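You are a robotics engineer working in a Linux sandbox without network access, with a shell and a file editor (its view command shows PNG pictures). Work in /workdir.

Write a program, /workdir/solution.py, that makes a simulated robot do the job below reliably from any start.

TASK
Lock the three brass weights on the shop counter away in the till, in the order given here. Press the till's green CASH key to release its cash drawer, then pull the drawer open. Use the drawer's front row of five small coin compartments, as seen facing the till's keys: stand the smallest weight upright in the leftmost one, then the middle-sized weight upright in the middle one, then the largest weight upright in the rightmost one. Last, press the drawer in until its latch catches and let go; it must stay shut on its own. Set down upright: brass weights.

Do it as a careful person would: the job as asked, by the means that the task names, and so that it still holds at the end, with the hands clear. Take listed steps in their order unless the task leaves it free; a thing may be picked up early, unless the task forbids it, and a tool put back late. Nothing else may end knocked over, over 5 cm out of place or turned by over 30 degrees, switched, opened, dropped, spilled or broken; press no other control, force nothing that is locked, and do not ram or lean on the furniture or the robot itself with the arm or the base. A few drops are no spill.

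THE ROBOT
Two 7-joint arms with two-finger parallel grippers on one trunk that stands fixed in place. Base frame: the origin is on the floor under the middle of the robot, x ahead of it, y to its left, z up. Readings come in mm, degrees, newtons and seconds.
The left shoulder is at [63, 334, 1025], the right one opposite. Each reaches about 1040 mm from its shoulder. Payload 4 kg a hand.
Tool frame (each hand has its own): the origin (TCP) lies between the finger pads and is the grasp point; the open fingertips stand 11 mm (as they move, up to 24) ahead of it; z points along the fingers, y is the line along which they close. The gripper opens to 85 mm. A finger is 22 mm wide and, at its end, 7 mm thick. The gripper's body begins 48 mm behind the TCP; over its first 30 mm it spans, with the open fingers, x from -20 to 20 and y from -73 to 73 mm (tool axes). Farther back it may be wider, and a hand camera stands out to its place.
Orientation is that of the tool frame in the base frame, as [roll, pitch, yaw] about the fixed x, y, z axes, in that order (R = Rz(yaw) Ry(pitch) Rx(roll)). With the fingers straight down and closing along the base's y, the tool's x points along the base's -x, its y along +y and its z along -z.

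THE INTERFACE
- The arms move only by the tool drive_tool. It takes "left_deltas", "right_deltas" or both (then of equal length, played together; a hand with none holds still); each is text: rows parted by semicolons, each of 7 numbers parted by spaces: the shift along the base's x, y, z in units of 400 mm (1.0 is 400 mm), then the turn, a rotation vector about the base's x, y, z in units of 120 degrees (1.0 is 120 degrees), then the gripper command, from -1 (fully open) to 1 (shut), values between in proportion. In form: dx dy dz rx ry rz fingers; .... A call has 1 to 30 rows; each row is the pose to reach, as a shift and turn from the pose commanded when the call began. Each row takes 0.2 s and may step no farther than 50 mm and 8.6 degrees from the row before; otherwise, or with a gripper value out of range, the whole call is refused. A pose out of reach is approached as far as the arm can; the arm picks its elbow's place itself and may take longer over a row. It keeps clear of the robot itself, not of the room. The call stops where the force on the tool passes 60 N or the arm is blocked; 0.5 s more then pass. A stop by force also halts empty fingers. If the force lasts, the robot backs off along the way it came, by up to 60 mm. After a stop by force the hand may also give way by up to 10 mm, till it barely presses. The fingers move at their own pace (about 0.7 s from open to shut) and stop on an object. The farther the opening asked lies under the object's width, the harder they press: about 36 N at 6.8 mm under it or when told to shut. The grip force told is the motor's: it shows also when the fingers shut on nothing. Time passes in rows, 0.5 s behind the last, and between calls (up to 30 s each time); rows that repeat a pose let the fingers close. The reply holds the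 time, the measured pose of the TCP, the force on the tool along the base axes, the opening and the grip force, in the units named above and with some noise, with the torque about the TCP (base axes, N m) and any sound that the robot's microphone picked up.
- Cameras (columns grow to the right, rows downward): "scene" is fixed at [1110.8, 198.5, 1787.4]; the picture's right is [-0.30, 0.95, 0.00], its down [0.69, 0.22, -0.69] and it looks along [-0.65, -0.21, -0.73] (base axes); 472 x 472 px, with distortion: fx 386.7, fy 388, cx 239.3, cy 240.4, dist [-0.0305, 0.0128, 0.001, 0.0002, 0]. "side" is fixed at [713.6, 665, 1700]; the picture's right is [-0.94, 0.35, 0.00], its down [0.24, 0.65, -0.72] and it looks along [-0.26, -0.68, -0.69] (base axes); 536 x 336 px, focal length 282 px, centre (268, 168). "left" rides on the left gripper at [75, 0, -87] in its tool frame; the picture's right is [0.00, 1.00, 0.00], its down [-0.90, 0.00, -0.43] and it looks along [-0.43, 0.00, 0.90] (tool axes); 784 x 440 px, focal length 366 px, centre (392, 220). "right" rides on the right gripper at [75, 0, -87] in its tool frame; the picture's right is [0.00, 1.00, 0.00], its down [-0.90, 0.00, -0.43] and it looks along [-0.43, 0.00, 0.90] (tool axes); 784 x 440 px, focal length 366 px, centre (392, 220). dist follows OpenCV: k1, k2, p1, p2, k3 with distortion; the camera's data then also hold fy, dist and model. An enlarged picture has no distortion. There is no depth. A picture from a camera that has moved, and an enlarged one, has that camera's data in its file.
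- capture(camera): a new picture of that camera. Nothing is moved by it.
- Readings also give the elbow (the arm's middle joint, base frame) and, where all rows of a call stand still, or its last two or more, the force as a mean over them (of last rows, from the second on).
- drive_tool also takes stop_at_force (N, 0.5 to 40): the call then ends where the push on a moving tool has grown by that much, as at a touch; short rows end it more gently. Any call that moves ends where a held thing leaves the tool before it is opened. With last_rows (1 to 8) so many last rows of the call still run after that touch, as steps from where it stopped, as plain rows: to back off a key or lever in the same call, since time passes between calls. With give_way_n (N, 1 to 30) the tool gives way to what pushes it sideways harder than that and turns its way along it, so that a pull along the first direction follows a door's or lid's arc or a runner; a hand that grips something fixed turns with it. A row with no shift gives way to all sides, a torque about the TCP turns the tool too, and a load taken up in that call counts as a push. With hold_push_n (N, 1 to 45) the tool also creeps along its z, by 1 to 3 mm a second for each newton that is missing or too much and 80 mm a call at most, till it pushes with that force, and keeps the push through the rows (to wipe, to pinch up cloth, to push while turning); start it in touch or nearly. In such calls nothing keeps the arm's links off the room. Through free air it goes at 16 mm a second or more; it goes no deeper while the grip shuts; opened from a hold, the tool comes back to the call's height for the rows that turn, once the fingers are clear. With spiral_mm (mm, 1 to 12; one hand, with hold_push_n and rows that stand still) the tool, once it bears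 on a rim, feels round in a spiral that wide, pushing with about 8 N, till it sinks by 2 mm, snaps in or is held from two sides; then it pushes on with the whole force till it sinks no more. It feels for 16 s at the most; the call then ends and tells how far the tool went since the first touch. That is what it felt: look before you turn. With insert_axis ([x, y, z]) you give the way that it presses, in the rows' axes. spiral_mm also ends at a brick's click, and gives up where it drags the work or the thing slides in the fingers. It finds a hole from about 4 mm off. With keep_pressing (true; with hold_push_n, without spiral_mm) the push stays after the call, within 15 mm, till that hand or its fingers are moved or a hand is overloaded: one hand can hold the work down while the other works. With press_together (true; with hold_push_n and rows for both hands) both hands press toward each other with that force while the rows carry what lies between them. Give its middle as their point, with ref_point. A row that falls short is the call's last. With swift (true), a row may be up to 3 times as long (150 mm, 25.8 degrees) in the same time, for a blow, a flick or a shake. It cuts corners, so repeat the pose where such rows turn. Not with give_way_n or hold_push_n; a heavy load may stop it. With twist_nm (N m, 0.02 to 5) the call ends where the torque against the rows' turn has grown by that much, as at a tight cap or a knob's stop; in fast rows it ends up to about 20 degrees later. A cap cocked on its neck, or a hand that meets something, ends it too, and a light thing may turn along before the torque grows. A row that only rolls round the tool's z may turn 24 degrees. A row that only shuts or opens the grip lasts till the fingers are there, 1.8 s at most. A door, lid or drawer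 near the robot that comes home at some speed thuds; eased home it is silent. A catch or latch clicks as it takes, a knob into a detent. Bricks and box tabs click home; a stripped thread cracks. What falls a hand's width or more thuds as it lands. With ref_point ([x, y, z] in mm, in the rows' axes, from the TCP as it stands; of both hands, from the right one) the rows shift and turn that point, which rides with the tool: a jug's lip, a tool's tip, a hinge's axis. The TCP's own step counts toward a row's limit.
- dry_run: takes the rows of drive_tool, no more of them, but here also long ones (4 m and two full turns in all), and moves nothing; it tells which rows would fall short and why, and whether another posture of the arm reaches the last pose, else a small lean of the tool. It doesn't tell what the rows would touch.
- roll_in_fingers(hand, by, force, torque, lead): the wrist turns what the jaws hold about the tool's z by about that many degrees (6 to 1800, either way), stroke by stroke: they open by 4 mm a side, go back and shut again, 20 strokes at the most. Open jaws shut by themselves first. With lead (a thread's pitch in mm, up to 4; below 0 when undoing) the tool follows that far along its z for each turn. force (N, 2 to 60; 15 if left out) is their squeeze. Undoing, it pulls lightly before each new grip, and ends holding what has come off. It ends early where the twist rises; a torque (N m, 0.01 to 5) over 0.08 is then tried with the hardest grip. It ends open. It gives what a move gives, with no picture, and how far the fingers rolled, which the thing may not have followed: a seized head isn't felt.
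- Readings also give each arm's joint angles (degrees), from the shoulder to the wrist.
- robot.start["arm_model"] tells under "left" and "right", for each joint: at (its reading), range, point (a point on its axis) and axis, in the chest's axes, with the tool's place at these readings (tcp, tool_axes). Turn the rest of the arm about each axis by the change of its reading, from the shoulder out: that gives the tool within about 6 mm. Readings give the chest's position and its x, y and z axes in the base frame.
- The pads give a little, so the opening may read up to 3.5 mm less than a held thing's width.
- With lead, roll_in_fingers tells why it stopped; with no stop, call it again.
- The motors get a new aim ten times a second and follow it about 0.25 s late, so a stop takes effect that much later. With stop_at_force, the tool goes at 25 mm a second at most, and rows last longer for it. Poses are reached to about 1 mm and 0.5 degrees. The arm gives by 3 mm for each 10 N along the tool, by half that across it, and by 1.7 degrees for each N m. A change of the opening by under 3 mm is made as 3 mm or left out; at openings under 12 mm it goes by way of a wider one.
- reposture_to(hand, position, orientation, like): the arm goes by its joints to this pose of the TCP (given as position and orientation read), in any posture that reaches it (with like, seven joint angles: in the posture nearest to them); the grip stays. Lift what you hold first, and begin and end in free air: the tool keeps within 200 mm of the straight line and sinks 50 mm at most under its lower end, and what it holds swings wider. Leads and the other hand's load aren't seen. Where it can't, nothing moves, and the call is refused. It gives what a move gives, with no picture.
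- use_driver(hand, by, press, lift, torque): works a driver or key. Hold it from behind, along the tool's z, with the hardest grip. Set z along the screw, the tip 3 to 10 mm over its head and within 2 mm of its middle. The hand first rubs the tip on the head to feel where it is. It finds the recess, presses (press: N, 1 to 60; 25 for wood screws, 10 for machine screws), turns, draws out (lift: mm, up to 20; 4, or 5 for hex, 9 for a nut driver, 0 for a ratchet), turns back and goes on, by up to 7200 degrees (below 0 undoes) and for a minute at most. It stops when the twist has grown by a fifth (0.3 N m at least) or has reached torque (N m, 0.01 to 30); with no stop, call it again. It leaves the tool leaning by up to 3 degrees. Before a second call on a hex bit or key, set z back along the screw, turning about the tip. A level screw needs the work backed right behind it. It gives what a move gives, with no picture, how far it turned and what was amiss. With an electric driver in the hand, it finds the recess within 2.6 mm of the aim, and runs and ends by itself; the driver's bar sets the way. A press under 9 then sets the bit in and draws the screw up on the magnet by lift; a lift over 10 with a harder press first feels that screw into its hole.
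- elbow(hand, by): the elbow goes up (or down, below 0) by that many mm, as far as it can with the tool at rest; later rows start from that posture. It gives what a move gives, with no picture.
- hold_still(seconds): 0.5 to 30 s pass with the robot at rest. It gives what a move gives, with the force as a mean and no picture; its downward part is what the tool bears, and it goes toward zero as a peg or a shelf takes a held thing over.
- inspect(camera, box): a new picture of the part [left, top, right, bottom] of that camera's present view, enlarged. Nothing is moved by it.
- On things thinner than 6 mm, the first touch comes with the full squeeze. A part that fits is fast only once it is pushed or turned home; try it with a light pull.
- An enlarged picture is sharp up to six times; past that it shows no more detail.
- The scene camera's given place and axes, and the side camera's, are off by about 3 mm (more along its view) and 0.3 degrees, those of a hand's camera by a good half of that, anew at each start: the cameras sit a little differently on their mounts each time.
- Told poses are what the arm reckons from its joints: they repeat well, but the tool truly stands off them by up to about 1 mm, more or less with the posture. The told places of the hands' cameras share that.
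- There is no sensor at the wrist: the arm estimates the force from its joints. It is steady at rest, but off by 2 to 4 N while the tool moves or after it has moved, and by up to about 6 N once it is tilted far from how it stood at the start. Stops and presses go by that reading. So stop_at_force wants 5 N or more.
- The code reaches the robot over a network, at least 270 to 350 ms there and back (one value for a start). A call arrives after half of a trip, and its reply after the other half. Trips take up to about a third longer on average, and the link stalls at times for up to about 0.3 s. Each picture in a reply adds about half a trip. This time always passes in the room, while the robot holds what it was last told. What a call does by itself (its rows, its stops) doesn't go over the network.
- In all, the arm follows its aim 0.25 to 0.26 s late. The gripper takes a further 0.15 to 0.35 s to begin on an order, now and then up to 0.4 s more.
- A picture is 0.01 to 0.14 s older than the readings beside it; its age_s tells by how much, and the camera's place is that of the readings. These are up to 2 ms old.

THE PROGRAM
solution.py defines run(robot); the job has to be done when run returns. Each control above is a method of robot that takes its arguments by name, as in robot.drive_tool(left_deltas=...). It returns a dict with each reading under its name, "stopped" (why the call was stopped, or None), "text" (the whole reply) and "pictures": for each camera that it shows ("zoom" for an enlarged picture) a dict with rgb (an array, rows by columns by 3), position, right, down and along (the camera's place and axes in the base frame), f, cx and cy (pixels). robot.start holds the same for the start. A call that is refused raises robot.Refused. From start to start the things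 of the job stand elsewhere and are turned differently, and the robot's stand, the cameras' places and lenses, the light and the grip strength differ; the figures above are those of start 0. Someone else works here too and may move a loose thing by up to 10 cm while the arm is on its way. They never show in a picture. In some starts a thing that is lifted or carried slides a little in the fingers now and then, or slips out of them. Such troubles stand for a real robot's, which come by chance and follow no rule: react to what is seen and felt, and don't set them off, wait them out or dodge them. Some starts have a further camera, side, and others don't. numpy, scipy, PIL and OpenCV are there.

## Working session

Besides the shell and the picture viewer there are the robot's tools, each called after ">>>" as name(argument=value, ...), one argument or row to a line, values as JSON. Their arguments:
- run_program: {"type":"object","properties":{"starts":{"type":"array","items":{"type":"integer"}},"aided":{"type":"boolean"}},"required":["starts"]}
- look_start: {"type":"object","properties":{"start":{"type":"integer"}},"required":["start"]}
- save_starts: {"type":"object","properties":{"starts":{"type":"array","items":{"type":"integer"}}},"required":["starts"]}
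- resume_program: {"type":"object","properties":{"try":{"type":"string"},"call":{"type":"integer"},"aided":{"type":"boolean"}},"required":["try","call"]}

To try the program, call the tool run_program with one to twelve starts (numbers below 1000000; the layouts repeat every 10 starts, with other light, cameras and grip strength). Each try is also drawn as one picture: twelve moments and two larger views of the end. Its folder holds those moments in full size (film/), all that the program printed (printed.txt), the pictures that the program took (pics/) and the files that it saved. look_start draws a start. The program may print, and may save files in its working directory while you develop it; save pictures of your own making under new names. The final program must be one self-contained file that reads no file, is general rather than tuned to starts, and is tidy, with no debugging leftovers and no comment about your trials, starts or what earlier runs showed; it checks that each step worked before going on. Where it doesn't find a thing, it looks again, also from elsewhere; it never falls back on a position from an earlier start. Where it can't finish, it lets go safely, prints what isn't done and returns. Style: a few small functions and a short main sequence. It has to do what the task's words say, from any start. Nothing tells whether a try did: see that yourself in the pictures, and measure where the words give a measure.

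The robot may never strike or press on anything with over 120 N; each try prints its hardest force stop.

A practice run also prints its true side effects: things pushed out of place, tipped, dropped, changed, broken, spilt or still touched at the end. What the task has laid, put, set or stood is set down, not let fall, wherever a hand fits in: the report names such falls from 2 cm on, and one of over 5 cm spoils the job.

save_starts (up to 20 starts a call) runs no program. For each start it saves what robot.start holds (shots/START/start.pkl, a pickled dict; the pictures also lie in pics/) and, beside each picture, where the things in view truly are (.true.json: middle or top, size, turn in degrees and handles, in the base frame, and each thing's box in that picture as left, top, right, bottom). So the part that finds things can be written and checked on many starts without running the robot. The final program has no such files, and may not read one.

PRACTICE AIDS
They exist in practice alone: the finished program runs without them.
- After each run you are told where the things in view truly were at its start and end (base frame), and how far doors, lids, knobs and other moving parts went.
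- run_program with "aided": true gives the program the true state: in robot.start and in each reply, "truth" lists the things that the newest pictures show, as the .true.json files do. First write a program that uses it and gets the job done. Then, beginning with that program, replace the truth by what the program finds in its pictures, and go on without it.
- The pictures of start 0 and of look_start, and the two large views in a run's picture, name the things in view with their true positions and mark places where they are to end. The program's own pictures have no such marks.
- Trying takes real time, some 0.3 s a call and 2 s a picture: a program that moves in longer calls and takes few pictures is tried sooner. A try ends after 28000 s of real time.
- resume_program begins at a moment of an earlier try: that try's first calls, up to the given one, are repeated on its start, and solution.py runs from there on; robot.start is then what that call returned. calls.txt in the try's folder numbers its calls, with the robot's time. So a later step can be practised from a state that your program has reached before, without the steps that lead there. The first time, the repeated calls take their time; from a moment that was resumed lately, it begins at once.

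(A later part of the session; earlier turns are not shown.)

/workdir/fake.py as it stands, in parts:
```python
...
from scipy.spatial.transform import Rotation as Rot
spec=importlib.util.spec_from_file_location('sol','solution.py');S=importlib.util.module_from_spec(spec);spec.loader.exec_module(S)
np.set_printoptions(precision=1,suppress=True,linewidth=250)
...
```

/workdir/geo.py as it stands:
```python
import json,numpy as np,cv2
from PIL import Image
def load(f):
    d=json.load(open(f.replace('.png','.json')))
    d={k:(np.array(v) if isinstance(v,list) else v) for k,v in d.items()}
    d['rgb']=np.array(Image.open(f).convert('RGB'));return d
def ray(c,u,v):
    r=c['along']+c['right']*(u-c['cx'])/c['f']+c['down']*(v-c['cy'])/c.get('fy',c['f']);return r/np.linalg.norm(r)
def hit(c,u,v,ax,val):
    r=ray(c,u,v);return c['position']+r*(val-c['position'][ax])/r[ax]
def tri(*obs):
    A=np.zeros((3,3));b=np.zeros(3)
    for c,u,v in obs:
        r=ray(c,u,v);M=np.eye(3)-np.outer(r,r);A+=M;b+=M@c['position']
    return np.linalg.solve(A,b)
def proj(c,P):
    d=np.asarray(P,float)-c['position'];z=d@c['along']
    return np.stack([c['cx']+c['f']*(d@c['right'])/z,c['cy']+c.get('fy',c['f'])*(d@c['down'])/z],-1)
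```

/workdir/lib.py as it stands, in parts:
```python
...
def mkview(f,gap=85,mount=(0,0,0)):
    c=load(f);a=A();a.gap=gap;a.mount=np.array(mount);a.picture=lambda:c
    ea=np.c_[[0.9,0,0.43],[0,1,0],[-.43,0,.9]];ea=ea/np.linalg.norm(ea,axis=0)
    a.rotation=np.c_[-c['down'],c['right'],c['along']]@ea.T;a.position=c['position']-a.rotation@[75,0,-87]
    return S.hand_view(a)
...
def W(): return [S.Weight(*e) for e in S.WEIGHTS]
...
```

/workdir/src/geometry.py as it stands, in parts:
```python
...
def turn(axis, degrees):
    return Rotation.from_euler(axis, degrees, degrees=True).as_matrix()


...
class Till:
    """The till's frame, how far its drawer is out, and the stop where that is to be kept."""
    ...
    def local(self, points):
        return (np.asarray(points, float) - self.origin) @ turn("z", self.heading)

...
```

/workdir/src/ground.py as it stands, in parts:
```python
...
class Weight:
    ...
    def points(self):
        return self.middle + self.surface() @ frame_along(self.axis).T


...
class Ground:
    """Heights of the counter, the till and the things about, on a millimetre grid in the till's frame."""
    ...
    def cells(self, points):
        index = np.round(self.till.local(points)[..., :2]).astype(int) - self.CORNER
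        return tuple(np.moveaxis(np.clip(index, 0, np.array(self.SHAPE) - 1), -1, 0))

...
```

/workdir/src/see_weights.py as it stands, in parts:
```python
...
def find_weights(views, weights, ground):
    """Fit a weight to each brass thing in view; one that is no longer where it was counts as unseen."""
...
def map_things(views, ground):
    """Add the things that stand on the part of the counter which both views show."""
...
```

>>> run_program(
  starts=[70,71,72,73,74,75,76,77,78,79],
)

```text
start 70: the program ran to its end; ended at 517 s after 162 calls; force stops 0; side effects: none; picture: runs/025_start70/film.png
truly, at the start (base frame, mm): till cash key middle [667.0, -289.0, 1034.0], slid to -0.0 (shut 0.0, open 2.0); till cash drawer middle [715.0, -170.0, 916.0], slid to 0.0 (shut 0.0, open 300.0); small brass weight middle [670.0, 69.0, 897.0], turned 90.0 degrees; left till coin slot top [633.0, -45.0, 903.0], turned -90.0 degrees; middle brass weight middle [650.0, 359.0, 902.0], turned 90.0 degrees; large brass weight middle [650.0, 269.0, 910.0], turned 90.0 degrees; right till coin slot top [633.0, -295.0, 903.0], turned -90.0 degrees
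truly, at the end (base frame, mm): till cash key middle [667.0, -289.0, 1034.0], slid to -0.0 (shut 0.0, open 2.0); till cash drawer middle [715.0, -170.0, 916.0], slid to -0.0 (shut 0.0, open 300.0); small brass weight middle [635.0, -45.0, 920.0], turned 59.0 degrees; middle brass weight middle [640.0, -171.0, 925.0], turned 90.0 degrees; large brass weight middle [632.0, -297.0, 933.0], turned 60.0 degrees; till one key middle [690.0, -145.0, 1041.0], slid to -0.0 (shut 0.0, open 2.0); till five key middle [713.0, -169.0, 1048.0], slid to -0.0 (shut 0.0, open 2.0); till void key middle [736.0, -289.0, 1056.0], slid to -0.0 (shut 0.0, open 2.0)
truly, parts that move: till cash key slides from 0 (shut) to 2 (open) mm: -0 at the start, -0 to 1.3 on the way, -0 at the end; till cash drawer slides from 0 (shut) to 300 (open) mm: 0 at the start, 0 to 220.6 on the way, -0 at the end; till five key slides from 0 (shut) to 2 (open) mm: -0 at the start, -0 to -0 on the way, -0 at the end; till one key slides from 0 (shut) to 2 (open) mm: -0 at the start, -0 to -0 on the way, -0 at the end; till void key slides from 0 (shut) to 2 (open) mm: -0 at the start, -0 to -0 on the way, -0 at the end; shop counter fourth drawer slides from 0 (shut) to 340 (open) mm: 0 at the start, 0 to 0 on the way, 0 at the end; shop counter third drawer slides from 0 (shut) to 340 (open) mm: 0 at the start, 0 to 0 on the way, 0 at the end

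start 71: the program ran to its end; ended at 529 s after 183 calls; force stops 0; side effects: none; picture: runs/025_start71/film.png
truly, at the start (base frame, mm): till cash key middle [717.0, -339.0, 1034.0], slid to -0.0 (shut 0.0, open 2.0); till cash drawer middle [765.0, -220.0, 916.0], slid to 0.0 (shut 0.0, open 300.0); small brass weight middle [720.0, 10.0, 897.0], turned 90.0 degrees; middle brass weight middle [700.0, 300.0, 902.0], turned 90.0 degrees; large brass weight middle [700.0, 210.0, 910.0], turned 90.0 degrees
truly, at the end (base frame, mm): till cash key middle [717.0, -339.0, 1034.0], slid to -0.0 (shut 0.0, open 2.0); till cash drawer middle [765.0, -220.0, 916.0], slid to -0.0 (shut 0.0, open 300.0); small brass weight middle [683.0, -99.0, 920.0], turned 46.0 degrees; middle brass weight middle [686.0, -218.0, 925.0], turned -49.0 degrees; third till coin slot top [683.0, -220.0, 903.0], turned -90.0 degrees; large brass weight middle [682.0, -344.0, 933.0], turned 60.0 degrees; right till coin slot top [683.0, -345.0, 903.0], turned -90.0 degrees; till one key middle [740.0, -195.0, 1041.0], slid to -0.0 (shut 0.0, open 2.0); till five key middle [763.0, -219.0, 1048.0], slid to -0.0 (shut 0.0, open 2.0); till void key middle [786.0, -339.0, 1056.0], slid to -0.0 (shut 0.0, open 2.0); rubber stamp middle [690.0, 110.0, 919.0], turned 90.0 degrees
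truly, parts that move: till cash key slides from 0 (shut) to 2 (open) mm: -0 at the start, -0 to 2 on the way, -0 at the end; till cash drawer slides from 0 (shut) to 300 (open) mm: 0 at the start, 0 to 221.4 on the way, -0 at the end; till one key slides from 0 (shut) to 2 (open) mm: -0 at the start, -0 to -0 on the way, -0 at the end; till five key slides from 0 (shut) to 2 (open) mm: -0 at the start, -0 to -0 on the way, -0 at the end; till void key slides from 0 (shut) to 2 (open) mm: -0 at the start, -0 to -0 on the way, -0 at the end; shop counter fourth drawer slides from 0 (shut) to 340 (open) mm: 0 at the start, 0 to 0 on the way, 0 at the end; shop counter third drawer slides from 0 (shut) to 340 (open) mm: 0 at the start, 0 to 0 on the way, 0 at the end; next customer button slides from 0 (shut) to 4 (open) mm: -0 at the start, -0 to -0 on the way, -0 at the end

start 72: the program ran to its end; ended at 527 s after 165 calls; force stops 0; side effects: none; picture: runs/025_start72/film.png
truly, at the start (base frame, mm): till cash key middle [617.0, -289.0, 1034.0], slid to -0.0 (shut 0.0, open 2.0); till cash drawer middle [665.0, -170.0, 916.0], slid to 0.0 (shut 0.0, open 300.0); small brass weight middle [620.0, 83.0, 897.0], turned 90.0 degrees; middle brass weight middle [600.0, 373.0, 902.0], turned 90.0 degrees; large brass weight middle [600.0, 283.0, 910.0], turned 90.0 degrees; rubber stamp middle [590.0, 183.0, 919.0], turned 90.0 degrees; till one key middle [640.0, -145.0, 1041.0], slid to -0.0 (shut 0.0, open 2.0)
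truly, at the end (base frame, mm): till cash key middle [617.0, -289.0, 1034.0], slid to -0.0 (shut 0.0, open 2.0); till cash drawer middle [665.0, -170.0, 916.0], slid to -0.0 (shut 0.0, open 300.0); small brass weight middle [586.0, -46.0, 920.0], turned 90.0 degrees; middle brass weight middle [590.0, -170.0, 925.0], turned 91.0 degrees; large brass weight middle [586.0, -295.0, 933.0], turned 89.0 degrees; till one key middle [640.0, -145.0, 1041.0], slid to -0.0 (shut 0.0, open 2.0); till five key middle [663.0, -169.0, 1048.0], slid to -0.0 (shut 0.0, open 2.0); till void key middle [686.0, -289.0, 1056.0], slid to -0.0 (shut 0.0, open 2.0); rubber stamp middle [590.0, 183.0, 919.0], turned 90.0 degrees
truly, parts that move: till cash key slides from 0 (shut) to 2 (open) mm: -0 at the start, -0 to 1.5 on the way, -0 at the end; till cash drawer slides from 0 (shut) to 300 (open) mm: 0 at the start, 0 to 220 on the way, -0 at the end; till one key slides from 0 (shut) to 2 (open) mm: -0 at the start, -0 to -0 on the way, -0 at the end; till five key slides from 0 (shut) to 2 (open) mm: -0 at the start, -0 to -0 on the way, -0 at the end; till void key slides from 0 (shut) to 2 (open) mm: -0 at the start, -0 to -0 on the way, -0 at the end; shop counter fourth drawer slides from 0 (shut) to 340 (open) mm: 0 at the start, 0 to 0 on the way, 0 at the end; next customer button slides from 0 (shut) to 4 (open) mm: -0 at the start, -0 to -0 on the way, -0 at the end; queue back button slides from 0 (shut) to 4 (open) mm: -0 at the start, -0 to -0 on the way, -0 at the end

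start 73: the program ran to its end; ended at 573 s after 195 calls; force stops 0; side effects: none; picture: runs/025_start73/film.png
truly, at the start (base frame, mm): till cash key middle [667.0, -339.0, 1034.0], slid to -0.0 (shut 0.0, open 2.0); till cash drawer middle [715.0, -220.0, 916.0], slid to 0.0 (shut 0.0, open 300.0); small brass weight middle [670.0, 150.0, 897.0], turned 90.0 degrees; left till coin slot top [632.0, -95.0, 903.0], turned -90.0 degrees; middle brass weight middle [650.0, 440.0, 902.0], turned 90.0 degrees; third till coin slot top [632.0, -220.0, 903.0], turned -90.0 degrees; large brass weight middle [650.0, 350.0, 910.0], turned 90.0 degrees; right till coin slot top [632.0, -345.0, 903.0], turned -90.0 degrees
truly, at the end (base frame, mm): till cash key middle [667.0, -339.0, 1034.0], slid to -0.0 (shut 0.0, open 2.0); till cash drawer middle [715.0, -220.0, 916.0], slid to -0.0 (shut 0.0, open 300.0); small brass weight middle [635.0, -95.0, 920.0], turned 115.0 degrees; middle brass weight middle [639.0, -221.0, 925.0], turned 60.0 degrees; large brass weight middle [631.0, -346.0, 933.0], turned 60.0 degrees; till one key middle [690.0, -195.0, 1041.0], slid to -0.0 (shut 0.0, open 2.0); till five key middle [713.0, -219.0, 1048.0], slid to -0.0 (shut 0.0, open 2.0); till void key middle [736.0, -339.0, 1056.0], slid to -0.0 (shut 0.0, open 2.0)
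truly, parts that move: till cash key slides from 0 (shut) to 2 (open) mm: -0 at the start, -0 to 1.5 on the way, -0 at the end; till cash drawer slides from 0 (shut) to 300 (open) mm: 0 at the start, 0 to 218.6 on the way, -0 at the end; till five key slides from 0 (shut) to 2 (open) mm: -0 at the start, -0 to -0 on the way, -0 at the end; till one key slides from 0 (shut) to 2 (open) mm: -0 at the start, -0 to -0 on the way, -0 at the end; till void key slides from 0 (shut) to 2 (open) mm: -0 at the start, -0 to -0 on the way, -0 at the end; shop counter fourth drawer slides from 0 (shut) to 340 (open) mm: 0 at the start, 0 to 0 on the way, 0 at the end; next customer button slides from 0 (shut) to 4 (open) mm: -0 at the start, -0 to -0 on the way, -0 at the end; queue back button slides from 0 (shut) to 4 (open) mm: -0 at the start, -0 to -0 on the way, -0 at the end

start 74: the program ran to its end; ended at 572 s after 183 calls; force stops 0; side effects: none; picture: runs/025_start74/film.png
truly, at the start (base frame, mm): till cash key middle [676.0, 267.0, 1034.0], slid to -0.0 (shut 0.0, open 2.0); till cash drawer middle [626.0, 385.0, 916.0], slid to 0.0 (shut 0.0, open 300.0); small brass weight middle [445.0, 502.0, 897.0], turned 135.0 degrees; middle brass weight middle [226.0, 693.0, 902.0], turned 135.0 degrees; large brass weight middle [290.0, 629.0, 910.0], turned 135.0 degrees; till one key middle [590.0, 385.0, 1041.0], slid to -0.0 (shut 0.0, open 2.0)
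truly, at the end (base frame, mm): till cash key middle [676.0, 267.0, 1034.0], slid to -0.0 (shut 0.0, open 2.0); till cash drawer middle [626.0, 385.0, 916.0], slid to -0.0 (shut 0.0, open 300.0); small brass weight middle [479.0, 414.0, 920.0], turned -30.0 degrees; middle brass weight middle [574.0, 335.0, 925.0], turned 129.0 degrees; third till coin slot top [567.0, 327.0, 903.0], turned -45.0 degrees; large brass weight middle [654.0, 240.0, 933.0], turned 140.0 degrees; right till coin slot top [656.0, 239.0, 903.0], turned -45.0 degrees; till one key middle [590.0, 385.0, 1041.0], slid to -0.0 (shut 0.0, open 2.0); till five key middle [624.0, 385.0, 1048.0], slid to -0.0 (shut 0.0, open 2.0); till void key middle [725.0, 316.0, 1056.0], slid to -0.0 (shut 0.0, open 2.0); rubber stamp middle [354.0, 552.0, 919.0], turned 135.0 degrees
truly, parts that move: till cash key slides from 0 (shut) to 2 (open) mm: -0 at the start, -0 to 1.1 on the way, -0 at the end; till cash drawer slides from 0 (shut) to 300 (open) mm: 0 at the start, 0 to 221.3 on the way, -0 at the end; till one key slides from 0 (shut) to 2 (open) mm: -0 at the start, -0 to -0 on the way, -0 at the end; till five key slides from 0 (shut) to 2 (open) mm: -0 at the start, -0 to -0 on the way, -0 at the end; till void key slides from 0 (shut) to 2 (open) mm: -0 at the start, -0 to -0 on the way, -0 at the end; shop counter fourth drawer slides from 0 (shut) to 340 (open) mm: 0 at the start, 0 to 0 on the way, 0 at the end

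start 75: the program ran to its end; ended at 666 s after 232 calls; force stops 0; side effects: none; picture: runs/025_start75/film.png
truly, at the start (base frame, mm): till cash key middle [667.0, -289.0, 1034.0], slid to -0.0 (shut 0.0, open 2.0); till cash drawer middle [715.0, -170.0, 916.0], slid to 0.0 (shut 0.0, open 300.0); small brass weight middle [670.0, 162.0, 897.0], turned 90.0 degrees; left till coin slot top [633.0, -45.0, 903.0], turned -90.0 degrees; middle brass weight middle [650.0, 452.0, 902.0], turned 90.0 degrees; large brass weight middle [650.0, 362.0, 910.0], turned 90.0 degrees; right till coin slot top [633.0, -295.0, 903.0], turned -90.0 degrees
truly, at the end (base frame, mm): till cash key middle [667.0, -289.0, 1034.0], slid to -0.0 (shut 0.0, open 2.0); till cash drawer middle [715.0, -170.0, 916.0], slid to -0.0 (shut 0.0, open 300.0); small brass weight middle [636.0, -45.0, 920.0], turned 75.0 degrees; middle brass weight middle [640.0, -169.0, 925.0], turned 8.0 degrees; large brass weight middle [633.0, -294.0, 933.0], turned 52.0 degrees; till one key middle [690.0, -145.0, 1041.0], slid to -0.0 (shut 0.0, open 2.0); till five key middle [713.0, -169.0, 1048.0], slid to -0.0 (shut 0.0, open 2.0); till void key middle [736.0, -289.0, 1056.0], slid to -0.0 (shut 0.0, open 2.0)
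truly, parts that move: till cash key slides from 0 (shut) to 2 (open) mm: -0 at the start, -0 to 1.4 on the way, -0 at the end; till cash drawer slides from 0 (shut) to 300 (open) mm: 0 at the start, 0 to 220.5 on the way, -0 at the end; till five key slides from 0 (shut) to 2 (open) mm: -0 at the start, -0 to -0 on the way, -0 at the end; till one key slides from 0 (shut) to 2 (open) mm: -0 at the start, -0 to -0 on the way, -0 at the end; till void key slides from 0 (shut) to 2 (open) mm: -0 at the start, -0 to -0 on the way, -0 at the end; shop counter fourth drawer slides from 0 (shut) to 340 (open) mm: 0 at the start, 0 to 0 on the way, 0 at the end; next customer button slides from 0 (shut) to 4 (open) mm: -0 at the start, -0 to -0 on the way, -0 at the end; shop counter third drawer slides from 0 (shut) to 340 (open) mm: 0 at the start, 0 to 0 on the way, 0 at the end

start 76: the program ran to its end; ended at 517 s after 172 calls; force stops 0; side effects: none; picture: runs/025_start76/film.png
truly, at the start (base frame, mm): till cash key middle [717.0, -389.0, 1034.0], slid to -0.0 (shut 0.0, open 2.0); till cash drawer middle [765.0, -270.0, 916.0], slid to 0.0 (shut 0.0, open 300.0); small brass weight middle [720.0, 113.0, 897.0], turned 90.0 degrees; middle brass weight middle [700.0, 403.0, 902.0], turned 90.0 degrees; large brass weight middle [700.0, 313.0, 910.0], turned 90.0 degrees; rubber stamp middle [690.0, 213.0, 919.0], turned 90.0 degrees
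truly, at the end (base frame, mm): till cash key middle [717.0, -389.0, 1034.0], slid to -0.0 (shut 0.0, open 2.0); till cash drawer middle [765.0, -270.0, 916.0], slid to -0.0 (shut 0.0, open 300.0); small brass weight middle [684.0, -144.0, 920.0], turned 47.0 degrees; middle brass weight middle [681.0, -268.0, 925.0], turned 41.0 degrees; large brass weight middle [680.0, -395.0, 933.0], turned 59.0 degrees; till one key middle [740.0, -245.0, 1041.0], slid to -0.0 (shut 0.0, open 2.0); till five key middle [763.0, -269.0, 1048.0], slid to -0.0 (shut 0.0, open 2.0); till void key middle [786.0, -389.0, 1056.0], slid to -0.0 (shut 0.0, open 2.0)
truly, parts that move: till cash key slides from 0 (shut) to 2 (open) mm: -0 at the start, -0 to 2 on the way, -0 at the end; till cash drawer slides from 0 (shut) to 300 (open) mm: 0 at the start, 0 to 220 on the way, -0 at the end; till one key slides from 0 (shut) to 2 (open) mm: -0 at the start, -0 to -0 on the way, -0 at the end; till five key slides from 0 (shut) to 2 (open) mm: -0 at the start, -0 to -0 on the way, -0 at the end; till void key slides from 0 (shut) to 2 (open) mm: -0 at the start, -0 to -0 on the way, -0 at the end; shop counter fourth drawer slides from 0 (shut) to 340 (open) mm: 0 at the start, 0 to 0 on the way, 0 at the end; queue back button slides from 0 (shut) to 4 (open) mm: -0 at the start, -0 to -0 on the way, -0 at the end; shop counter third drawer slides from 0 (shut) to 340 (open) mm: 0 at the start, 0 to 0 on the way, 0 at the end

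start 77: the program ran to its end; ended at 708 s after 243 calls; force stops 0; side effects: none; picture: runs/025_start77/film.png
truly, at the start (base frame, mm): till cash key middle [617.0, -289.0, 1034.0], slid to -0.0 (shut 0.0, open 2.0); till cash drawer middle [665.0, -170.0, 916.0], slid to 0.0 (shut 0.0, open 300.0); small brass weight middle [620.0, 238.0, 897.0], turned 90.0 degrees; left till coin slot top [583.0, -45.0, 903.0], turned -90.0 degrees; middle brass weight middle [600.0, 528.0, 902.0], turned 90.0 degrees; third till coin slot top [583.0, -170.0, 903.0], turned -90.0 degrees; large brass weight middle [600.0, 438.0, 910.0], turned 90.0 degrees; till one key middle [640.0, -145.0, 1041.0], slid to -0.0 (shut 0.0, open 2.0)
truly, at the end (base frame, mm): till cash key middle [617.0, -289.0, 1034.0], slid to -0.0 (shut 0.0, open 2.0); till cash drawer middle [665.0, -170.0, 916.0], slid to -0.0 (shut 0.0, open 300.0); small brass weight middle [586.0, -44.0, 920.0], turned -140.0 degrees; middle brass weight middle [590.0, -170.0, 925.0], turned 89.0 degrees; large brass weight middle [586.0, -295.0, 933.0], turned 56.0 degrees; till one key middle [640.0, -145.0, 1041.0], slid to -0.0 (shut 0.0, open 2.0); till five key middle [663.0, -169.0, 1048.0], slid to -0.0 (shut 0.0, open 2.0); till void key middle [686.0, -289.0, 1056.0], slid to -0.0 (shut 0.0, open 2.0)
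truly, parts that move: till cash key slides from 0 (shut) to 2 (open) mm: -0 at the start, -0 to 1.5 on the way, -0 at the end; till cash drawer slides from 0 (shut) to 300 (open) mm: 0 at the start, 0 to 220.5 on the way, -0 at the end; till one key slides from 0 (shut) to 2 (open) mm: -0 at the start, -0 to -0 on the way, -0 at the end; till five key slides from 0 (shut) to 2 (open) mm: -0 at the start, -0 to -0 on the way, -0 at the end; till void key slides from 0 (shut) to 2 (open) mm: -0 at the start, -0 to -0 on the way, -0 at the end; shop counter fourth drawer slides from 0 (shut) to 340 (open) mm: 0 at the start, 0 to 0 on the way, 0 at the end; next customer button slides from 0 (shut) to 4 (open) mm: -0 at the start, -0 to -0 on the way, -0 at the end; queue back button slides from 0 (shut) to 4 (open) mm: -0 at the start, -0 to -0 on the way, -0 at the end

start 78: the program ran to its end; ended at 480 s after 160 calls; force stops 0; side effects: none; picture: runs/025_start78/film.png
truly, at the start (base frame, mm): till cash key middle [747.0, 267.0, 1034.0], slid to -0.0 (shut 0.0, open 2.0); till cash drawer middle [697.0, 385.0, 916.0], slid to 0.0 (shut 0.0, open 300.0); small brass weight middle [515.0, 503.0, 897.0], turned 135.0 degrees; middle brass weight middle [296.0, 694.0, 902.0], turned 135.0 degrees; large brass weight middle [359.0, 631.0, 910.0], turned 135.0 degrees; rubber stamp middle [423.0, 553.0, 919.0], turned 135.0 degrees; till one key middle [661.0, 385.0, 1041.0], slid to -0.0 (shut 0.0, open 2.0)
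truly, at the end (base frame, mm): till cash key middle [747.0, 267.0, 1034.0], slid to -0.0 (shut 0.0, open 2.0); till cash drawer middle [697.0, 385.0, 916.0], slid to -0.0 (shut 0.0, open 300.0); middle brass weight middle [643.0, 333.0, 925.0], turned 135.0 degrees; large brass weight middle [725.0, 238.0, 933.0], turned 135.0 degrees; till one key middle [661.0, 385.0, 1041.0], slid to -0.0 (shut 0.0, open 2.0); till five key middle [694.0, 385.0, 1048.0], slid to -0.0 (shut 0.0, open 2.0); till void key middle [795.0, 316.0, 1056.0], slid to -0.0 (shut 0.0, open 2.0); rubber stamp middle [423.0, 553.0, 919.0], turned 135.0 degrees
truly, parts that move: till cash key slides from 0 (shut) to 2 (open) mm: -0 at the start, -0 to 1.5 on the way, -0 at the end; till cash drawer slides from 0 (shut) to 300 (open) mm: 0 at the start, 0 to 219.5 on the way, -0 at the end; till one key slides from 0 (shut) to 2 (open) mm: -0 at the start, -0 to -0 on the way, -0 at the end; till five key slides from 0 (shut) to 2 (open) mm: -0 at the start, -0 to -0 on the way, -0 at the end; till void key slides from 0 (shut) to 2 (open) mm: -0 at the start, -0 to -0 on the way, -0 at the end; shop counter fourth drawer slides from 0 (shut) to 340 (open) mm: 0 at the start, 0 to 0 on the way, 0 at the end

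start 79: the program ran to its end; ended at 1694 s after 572 calls; force stops 0; side effects: none; picture: runs/025_start79/film.png
truly, at the start (base frame, mm): till cash key middle [617.0, -389.0, 1034.0], slid to -0.0 (shut 0.0, open 2.0); till cash drawer middle [665.0, -270.0, 916.0], slid to 0.0 (shut 0.0, open 300.0); small brass weight middle [620.0, 105.0, 897.0], turned 90.0 degrees; middle brass weight middle [600.0, 395.0, 902.0], turned 90.0 degrees; large brass weight middle [600.0, 305.0, 910.0], turned 90.0 degrees; rubber stamp middle [590.0, 205.0, 919.0], turned 90.0 degrees; order card middle [670.0, 495.0, 881.0], turned -90.0 degrees
truly, at the end (base frame, mm): till cash key middle [617.0, -389.0, 1034.0], slid to -0.0 (shut 0.0, open 2.0); till cash drawer middle [665.0, -270.0, 916.0], slid to -0.0 (shut 0.0, open 300.0); small brass weight middle [585.0, -145.0, 920.0], turned 92.0 degrees; middle brass weight middle [590.0, -271.0, 925.0], turned -72.0 degrees; large brass weight middle [581.0, -395.0, 933.0], turned 64.0 degrees; till one key middle [640.0, -245.0, 1041.0], slid to -0.0 (shut 0.0, open 2.0); till five key middle [663.0, -269.0, 1048.0], slid to -0.0 (shut 0.0, open 2.0); till void key middle [686.0, -389.0, 1056.0], slid to -0.0 (shut 0.0, open 2.0)
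truly, parts that move: till cash key slides from 0 (shut) to 2 (open) mm: -0 at the start, -0 to 1.5 on the way, -0 at the end; till cash drawer slides from 0 (shut) to 300 (open) mm: 0 at the start, 0 to 218.8 on the way, -0 at the end; till one key slides from 0 (shut) to 2 (open) mm: -0 at the start, -0 to -0 on the way, -0 at the end; till five key slides from 0 (shut) to 2 (open) mm: -0 at the start, -0 to -0 on the way, -0 at the end; till void key slides from 0 (shut) to 2 (open) mm: -0 at the start, -0 to -0 on the way, -0 at the end; shop counter fourth drawer slides from 0 (shut) to 340 (open) mm: 0 at the start, 0 to 0 on the way, 0 at the end; shop counter third drawer slides from 0 (shut) to 340 (open) mm: 0 at the start, 0 to 0 on the way, 0 at the end; queue back button slides from 0 (shut) to 4 (open) mm: -0 at the start, -0 to -0 on the way, -0 at the end
```

```bash
cd /workdir; ls runs/025_start78 runs/025_start78/film; ls runs/025_start78/pics | grep png | tail -4; for i in 70 71 72 73 74 75 76 77 78 79; do echo $i $(cat runs/025_start$i/printed.txt | head -5) $(grep -c . runs/025_start$i/calls.txt); done; cut -d' ' -f4- runs/025_start79/calls.txt | sort | uniq -c; cat t_pairs.py; cat mont.py
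```

```text
runs/025_start78:
calls.txt
film
film.png
pics
printed.txt
solution.py

runs/025_start78/film:
00_0s.png
01_22s.png
02_42s.png
03_88s.png
04_115s.png
05_144s.png
06_181s.png
07_245s.png
08_286s.png
09_358s.png
10_422s.png
11_480s.png
156_left.png
164_left.png
180_left.png
182_left.png
70 161
71 183
72 165
73 195
74 183
75 232
76 172
77 243
78 160
79 572
     94 capture
    402 drive_tool
     76 reposture_to
from lib import *
import os
run=sys.argv[1];x,y,h=map(float,sys.argv[2:5])
till=S.Till(np.array([x,y,880])-S.turn('z',h)@[169,0,0],h);till.out=220
fs=sorted(glob.glob(f'runs/{run}/pics/*t.png'));n=lambda f:int(os.path.basename(f)[:3])
pairs=[(a,b) for a,b in zip(fs,fs[1:]) if n(b)-n(a)==2 and n(a)>40]
g=S.Ground(till);ws=W();S.log=lambda *a:print(*a)
for a,b in pairs:
    print(n(a),n(b));vs=[mkview(a),mkview(b)];S.find_weights(vs,ws,g)
    if len(sys.argv)>5: print('   px',[v.project(np.array(eval(sys.argv[5]),float)).round() for v in vs])
import sys,glob
from PIL import Image, ImageDraw
def mont(files,out,n=2,scale=1.0,gamma=1.0):
    ims=[Image.open(f).convert('RGB') for f in files]
    if gamma!=1: ims=[i.point(lambda v:int(255*(v/255)**gamma)) for i in ims]
    ims=[i.resize((int(i.width*scale),int(i.height*scale)),Image.LANCZOS) for i in ims]
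    w=max(i.width for i in ims);h=max(i.height for i in ims)
    M=Image.new('RGB',(w*n,h*((len(ims)-1+n)//n)))
    for k,i in enumerate(ims):
        ImageDraw.Draw(i).text((3,3),'/'.join(files[k].split('/')[-3::2]),fill=(0,255,255)); M.paste(i,((k%n)*w,(k//n)*h))
    M.save(out)
if __name__=='__main__':
    mont(sys.argv[5:],sys.argv[1],int(sys.argv[2]),float(sys.argv[3]),float(sys.argv[4]))
```

```bash
cd /workdir; python mont.py my/m78.png 2 0.9 0.7 runs/025_start78/pics/180_left.png runs/025_start78/pics/182_left.png; tail -22 runs/025_start78/calls.txt | tr '\n' ';'; cat lib.py | head -40
```

```text
139 429.5 s drive_tool;140 430.7 s drive_tool;141 432.7 s drive_tool;142 437.9 s drive_tool;143 443.1 s reposture_to;144 444.9 s drive_tool;145 446.1 s drive_tool;146 447.7 s drive_tool;147 448.0 s capture;148 449.9 s drive_tool;149 450.1 s capture;150 458.0 s drive_tool;151 461.0 s reposture_to;152 463.0 s drive_tool;153 464.2 s drive_tool;154 465.8 s drive_tool;155 467.6 s drive_tool;156 472.1 s drive_tool;157 475.6 s drive_tool;158 476.9 s drive_tool;159 478.3 s drive_tool;160 480.1 s drive_tool;import re,ast,glob,json,time,sys,importlib.util,numpy as np,cv2
from PIL import Image
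from geo import load
spec=importlib.util.spec_from_file_location('sol','/workdir/solution.py');S=importlib.util.module_from_spec(spec);spec.loader.exec_module(S)
sys.modules['sol']=S
S.log=lambda *a:None
np.set_printoptions(precision=1,suppress=True,linewidth=220)
class A: pass
def mkview(f,gap=85,mount=(0,0,0)):
    c=load(f);a=A();a.gap=gap;a.mount=np.array(mount);a.picture=lambda:c
    ea=np.c_[[0.9,0,0.43],[0,1,0],[-.43,0,.9]];ea=ea/np.linalg.norm(ea,axis=0)
    a.rotation=np.c_[-c['down'],c['right'],c['along']]@ea.T;a.position=c['position']-a.rotation@[75,0,-87]
    return S.hand_view(a)
def looks(run):
    """yields (till, [pic lines], look line)"""
    pics=[];till=None
    for l in open(f'runs/{run}/log.txt'):
        if l.startswith('till '):
            m=re.match(r'till \[(.*?)\] (\S+)',l);till=(np.array(m[1].split(),float),float(m[2]))
        if l.startswith('PIC'):
            m=re.match(r'PIC (\S+) (\S+) (\[.*?\]) (.*)',l);pics.append((f'runs/{run}/pics/'+m[1],float(m[2]),ast.literal_eval(m[3]),ast.literal_eval(m[4])))
        if l.startswith('LOOK'):
            t=S.Till(*till);t.out=float(re.search(r'out (\S+)',l)[1]);yield t,pics[-2:],l
def W(): return [S.Weight(*e) for e in S.WEIGHTS]
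def draw(v,ws):
    im=v.rgb.copy()
    for w in ws:
        if w.seen:
            P=w.points();k=(P-w.middle)@w.axis/w.size+.55
            for q in (P[k<.96],P[k>1.19]): cv2.polylines(im,[cv2.convexHull((v.project(q)*16).astype('i4'))],True,(0,255,255),1,cv2.LINE_8,4)
    return im.clip(0,255).astype('u1')
```

View /workdir/my/m78.png

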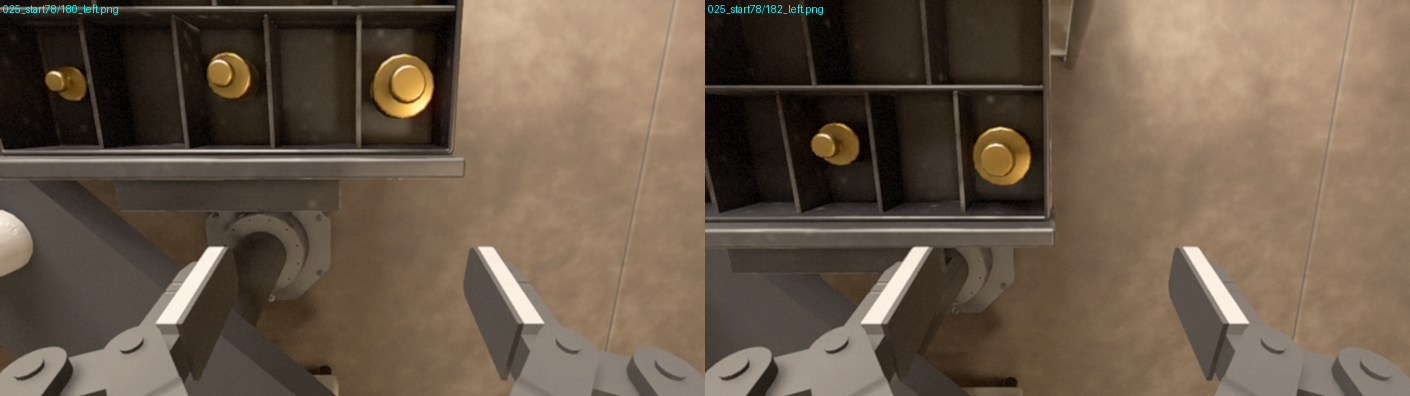

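View /workdir/runs/025_start78/film.png

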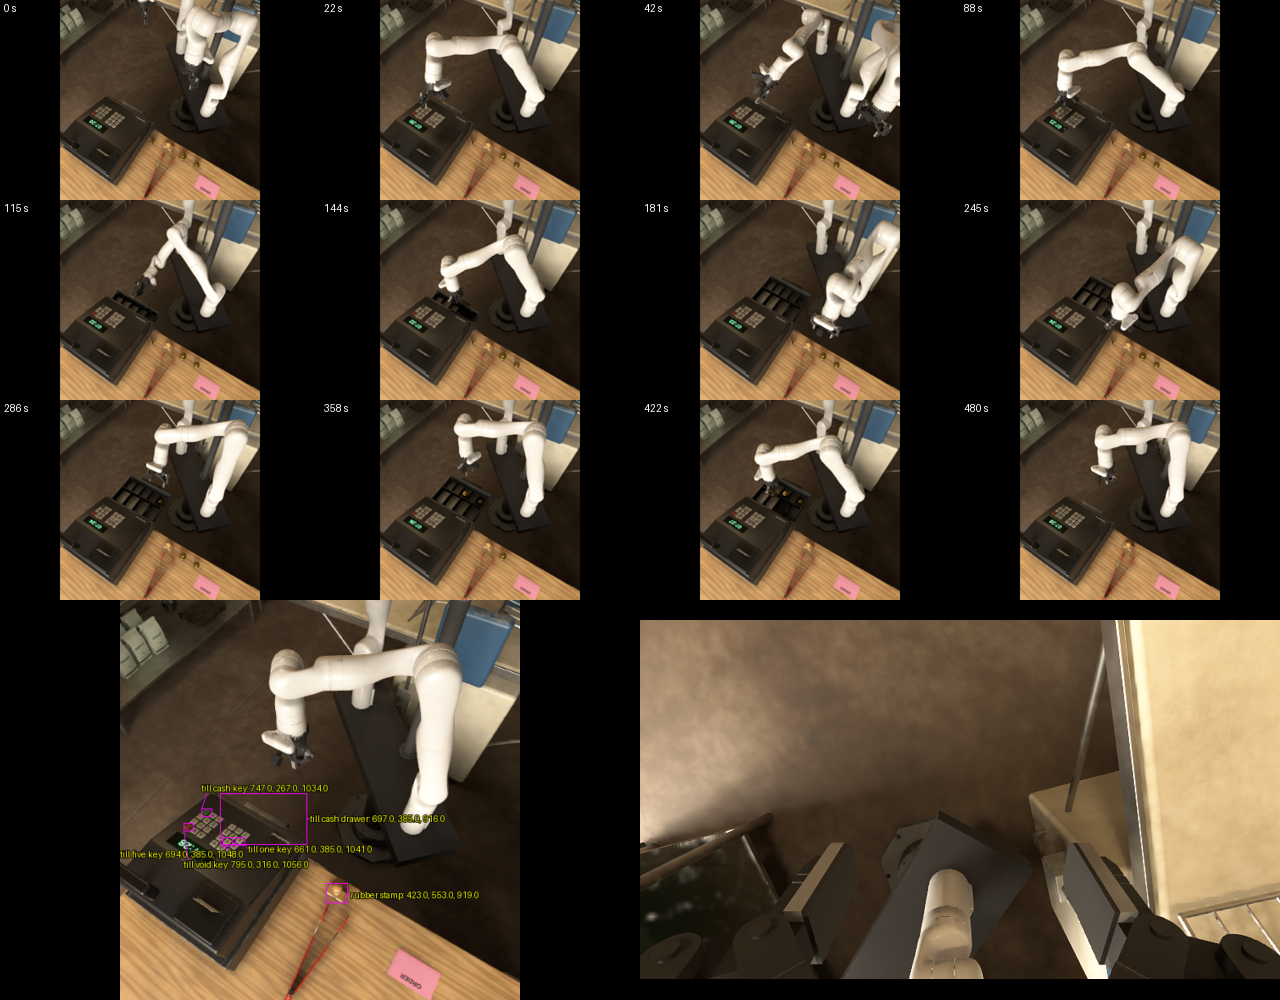

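```bash
cd /workdir; export OMP_NUM_THREADS=1 OPENBLAS_NUM_THREADS=1; (cd src && cat head.py dev.py geometry.py ground.py arms.py see_till.py see_weights.py looking.py drawer.py carry.py main.py tail.py > ../my/devsol.py); sed -i "s#'/workdir/solution.py'#'/workdir/my/devsol.py'#" lib.py; sed -i "s#spec_from_file_location('sol','solution.py')#spec_from_file_location('sol','/workdir/my/devsol.py')#" fake.py
cat > t_story.py <<'E'
"""what the looks of a clean run saw: run drawerX drawerY heading"""
from lib import *
import os
run=sys.argv[1];x,y,h=map(float,sys.argv[2:5])
till=S.Till(np.array([x,y,880])-S.turn('z',h)@[169,0,0],h);till.out=220
fs=sorted(glob.glob(f'runs/{run}/pics/*t.png'));n=lambda f:int(os.path.basename(f)[:3])
pairs=[(a,b) for a,b in zip(fs,fs[1:]) if n(b)-n(a)==2 and n(a)>40]
g=S.Ground(till);ws=W();last={}
for a,b in pairs:
    S.find_weights([mkview(a),mkview(b)],ws,g);out=[]
    for w in ws:
        s=(till.local(w.middle).round().astype(int).tolist(),int(round(np.degrees(np.arccos(w.axis[2])))),int(np.degrees(np.arctan2(w.axis[1],w.axis[0]))-h)%360) if w.seen else None
        o=last.get(w.name)
        if (s is None)!=(o is None) or s and (np.abs(np.subtract(s[0],o[0])).max()>3 or abs(s[1]-o[1])>10): out.append(f'{w.name} {s}')
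        last[w.name]=s
    print(n(a),*out,flush=True)
E
timeout 560 python t_story.py 025_start79 665 -270 0
```

```text
65 small ([125, 374, 14], 0, 0)
81
88 large ([104, 577, 24], 0, 0)
95 middle ([104, 667, 17], 0, 0)
102
126 small ([132, 380, 14], 0, 0)
150 small ([-129, 124, 37], 0, 0)
160
183 middle ([209, 565, 15], 90, 85)
206 middle ([199, 506, 15], 90, 119)
223 middle ([204, 507, 15], 90, 121)
240
258
275
297 middle ([202, 501, 15], 90, 112)
314 middle ([208, 502, 15], 90, 111)
332
350
368
385
403
421
442 middle ([215, 510, 15], 90, 115)
460
478
493
511
533
556 middle ([114, 652, 15], 90, 119)
579 middle ([-125, -1, 40], 0, 0)
589
611 large ([-134, -124, 47], 0, 0)
```

```bash
cd /workdir; cd runs/025_start79/pics; F=""; for n in 183 206 240 297 368 442 511 533; do F="$F $PWD/$(ls ${n}_*t.png)"; done; cd /workdir; python mont.py my/m79.png 2 0.85 0.8 $F; sed -n 140,300p runs/025_start79/calls.txt | awk '{printf "%s:%s%s ", $1, substr($4,1,1), ($4=="capture"?"!":"")}'
```

```text
140:c! 141:d 142:d 143:d 144:d 145:d 146:d 147:d 148:r 149:d 150:d 151:d 152:c! 153:d 154:c! 155:d 156:r 157:d 158:d 159:d 160:d 161:c! 162:d 163:d 164:d 165:d 166:d 167:d 168:d 169:r 170:d 171:d 172:d 173:c! 174:d 175:c! 176:d 177:r 178:d 179:d 180:d 181:d 182:d 183:d 184:d 185:r 186:d 187:d 188:d 189:c! 190:d 191:c! 192:d 193:r 194:d 195:d 196:d 197:d 198:c! 199:d 200:d 201:r 202:d 203:d 204:d 205:c! 206:d 207:c! 208:d 209:r 210:d 211:d 212:d 213:d 214:c! 215:d 216:d 217:r 218:d 219:d 220:d 221:c! 222:d 223:c! 224:d 225:r 226:d 227:d 228:d 229:d 230:c! 231:d 232:d 233:r 234:d 235:d 236:d 237:c! 238:d 239:c! 240:d 241:r 242:d 243:d 244:d 245:d 246:c! 247:d 248:d 249:d 250:d 251:d 252:d 253:d 254:r 255:d 256:d 257:d 258:c! 259:d 260:c! 261:d 262:r 263:d 264:d 265:d 266:d 267:d 268:d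 269:d 270:r 271:d 272:d 273:d 274:c! 275:d 276:c! 277:d 278:r 279:d 280:d 281:d 282:d 283:c! 284:d 285:d 286:d 287:r 288:d 289:d 290:d 291:c! 292:d 293:c! 294:d 295:r 296:d 297:d 298:d 299:d 300:c! 
```

View /workdir/my/m79.png

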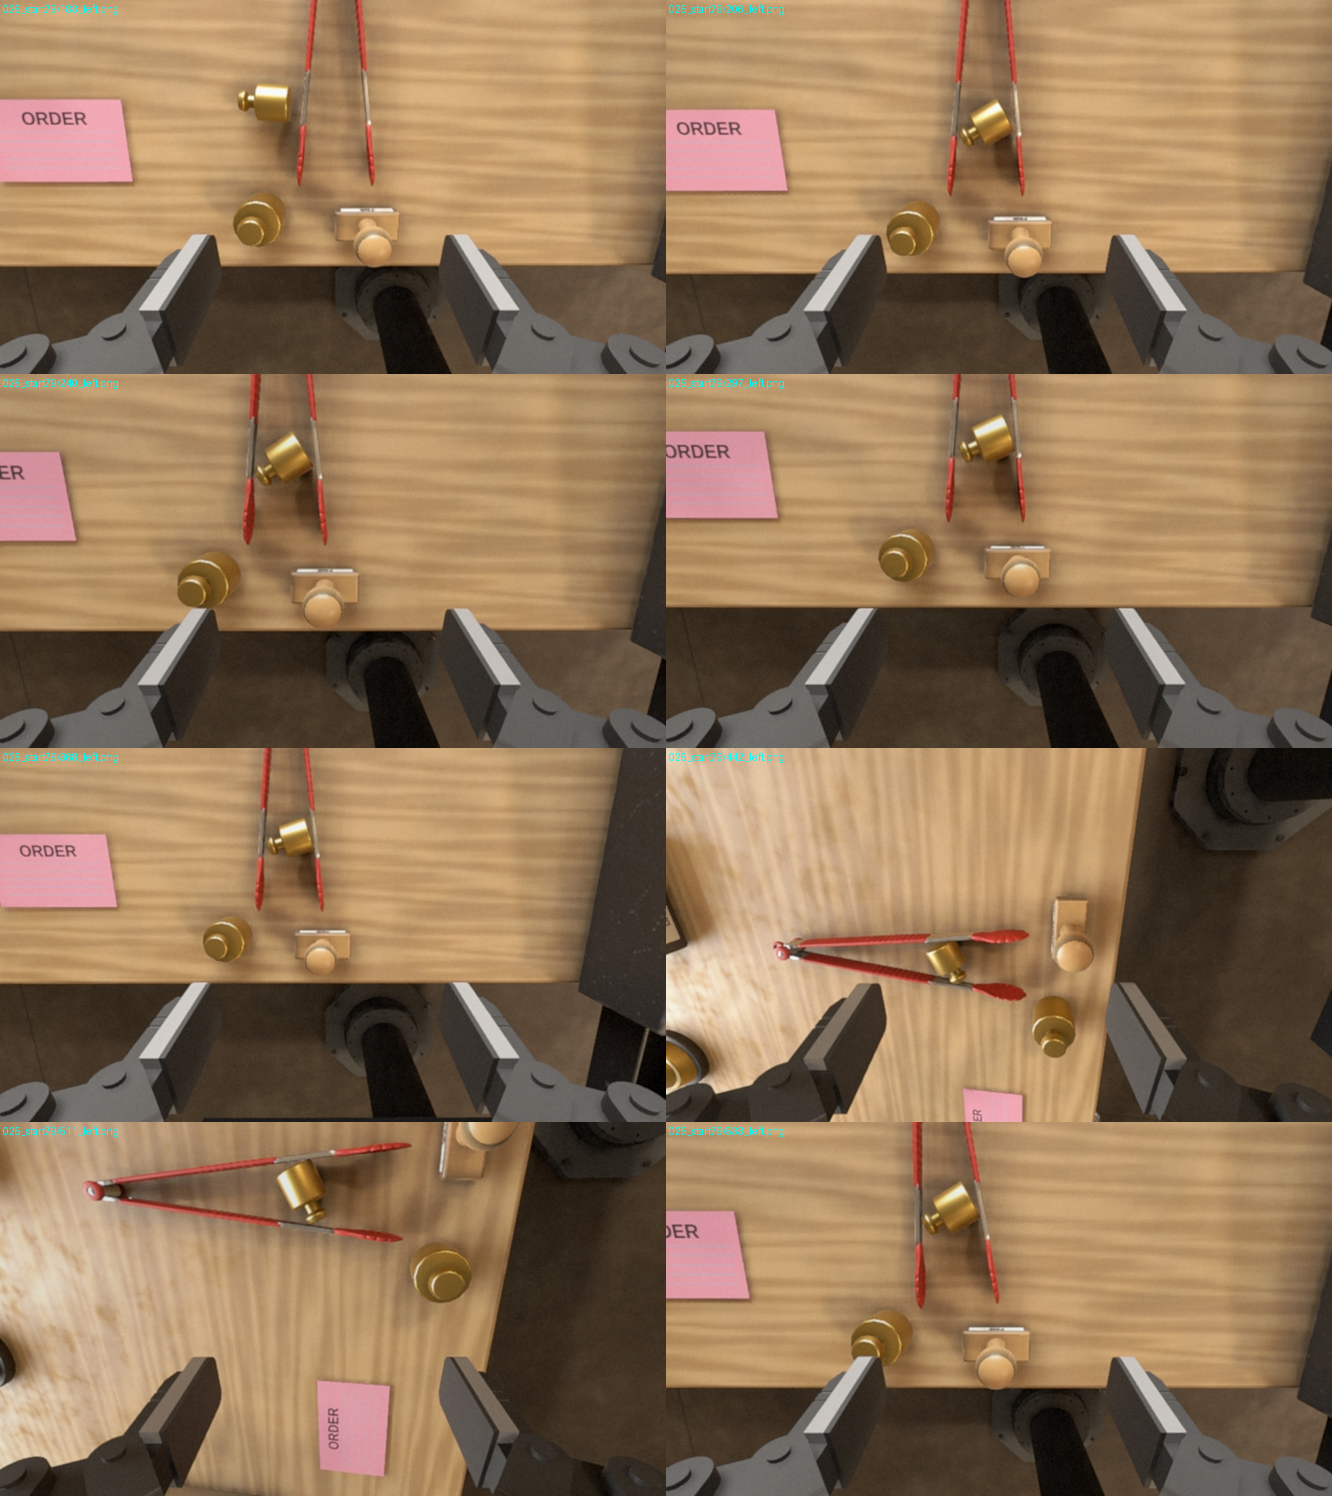

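```bash
cd /workdir; export OMP_NUM_THREADS=1 OPENBLAS_NUM_THREADS=1; cat > t_maps.py <<'E'
from lib import *
import os,pickle
run=sys.argv[1];x,y,h=map(float,sys.argv[2:5])
till=S.Till(np.array([x,y,880])-S.turn('z',h)@[169,0,0],h);till.out=220
fs=sorted(glob.glob(f'runs/{run}/pics/*t.png'));n=lambda f:int(os.path.basename(f)[:3])
pairs=[(a,b) for a,b in zip(fs,fs[1:]) if n(b)-n(a)==2 and n(a)>40][:int(sys.argv[5])]
g=S.Ground(till);ws=W();out=[];rec=[]
for a,b in pairs:
    vs=[mkview(a),mkview(b)];g1=S.Ground(till);S.map_things(vs,g1);S.find_weights(vs,ws,g)
    rec.append((n(a),g1.things.copy(),g1.known.copy(),[(w.seen,w.middle,w.axis) for w in ws]))
pickle.dump(rec,open('my/rec_maps.pkl','wb'))
tiles=[]
for k,t,kn,st in rec:
    im=cv2.applyColorMap(np.clip(t*6,0,255).astype('u1'),cv2.COLORMAP_TURBO);im[t<0]=(60,60,60);im[(t<0)&kn]=(110,110,110)
    for w,(s,m,ax) in zip(ws,st):
        if s: w.middle,w.axis=m,ax;im[g.cells(w.points())]=255
    im=im[330+40:330+330,1000+420:1000+640][::-1,::-1].copy();cv2.putText(im,str(k),(3,14),0,.5,(255,255,255));tiles.append(im)
while len(tiles)%7: tiles.append(0*tiles[0])
cv2.imwrite('my/maps.png',np.vstack([np.hstack(tiles[i:i+7]) for i in range(0,len(tiles),7)]))
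E
timeout 560 python t_maps.py 025_start79 665 -270 0 21
```

```text
(no output)
```

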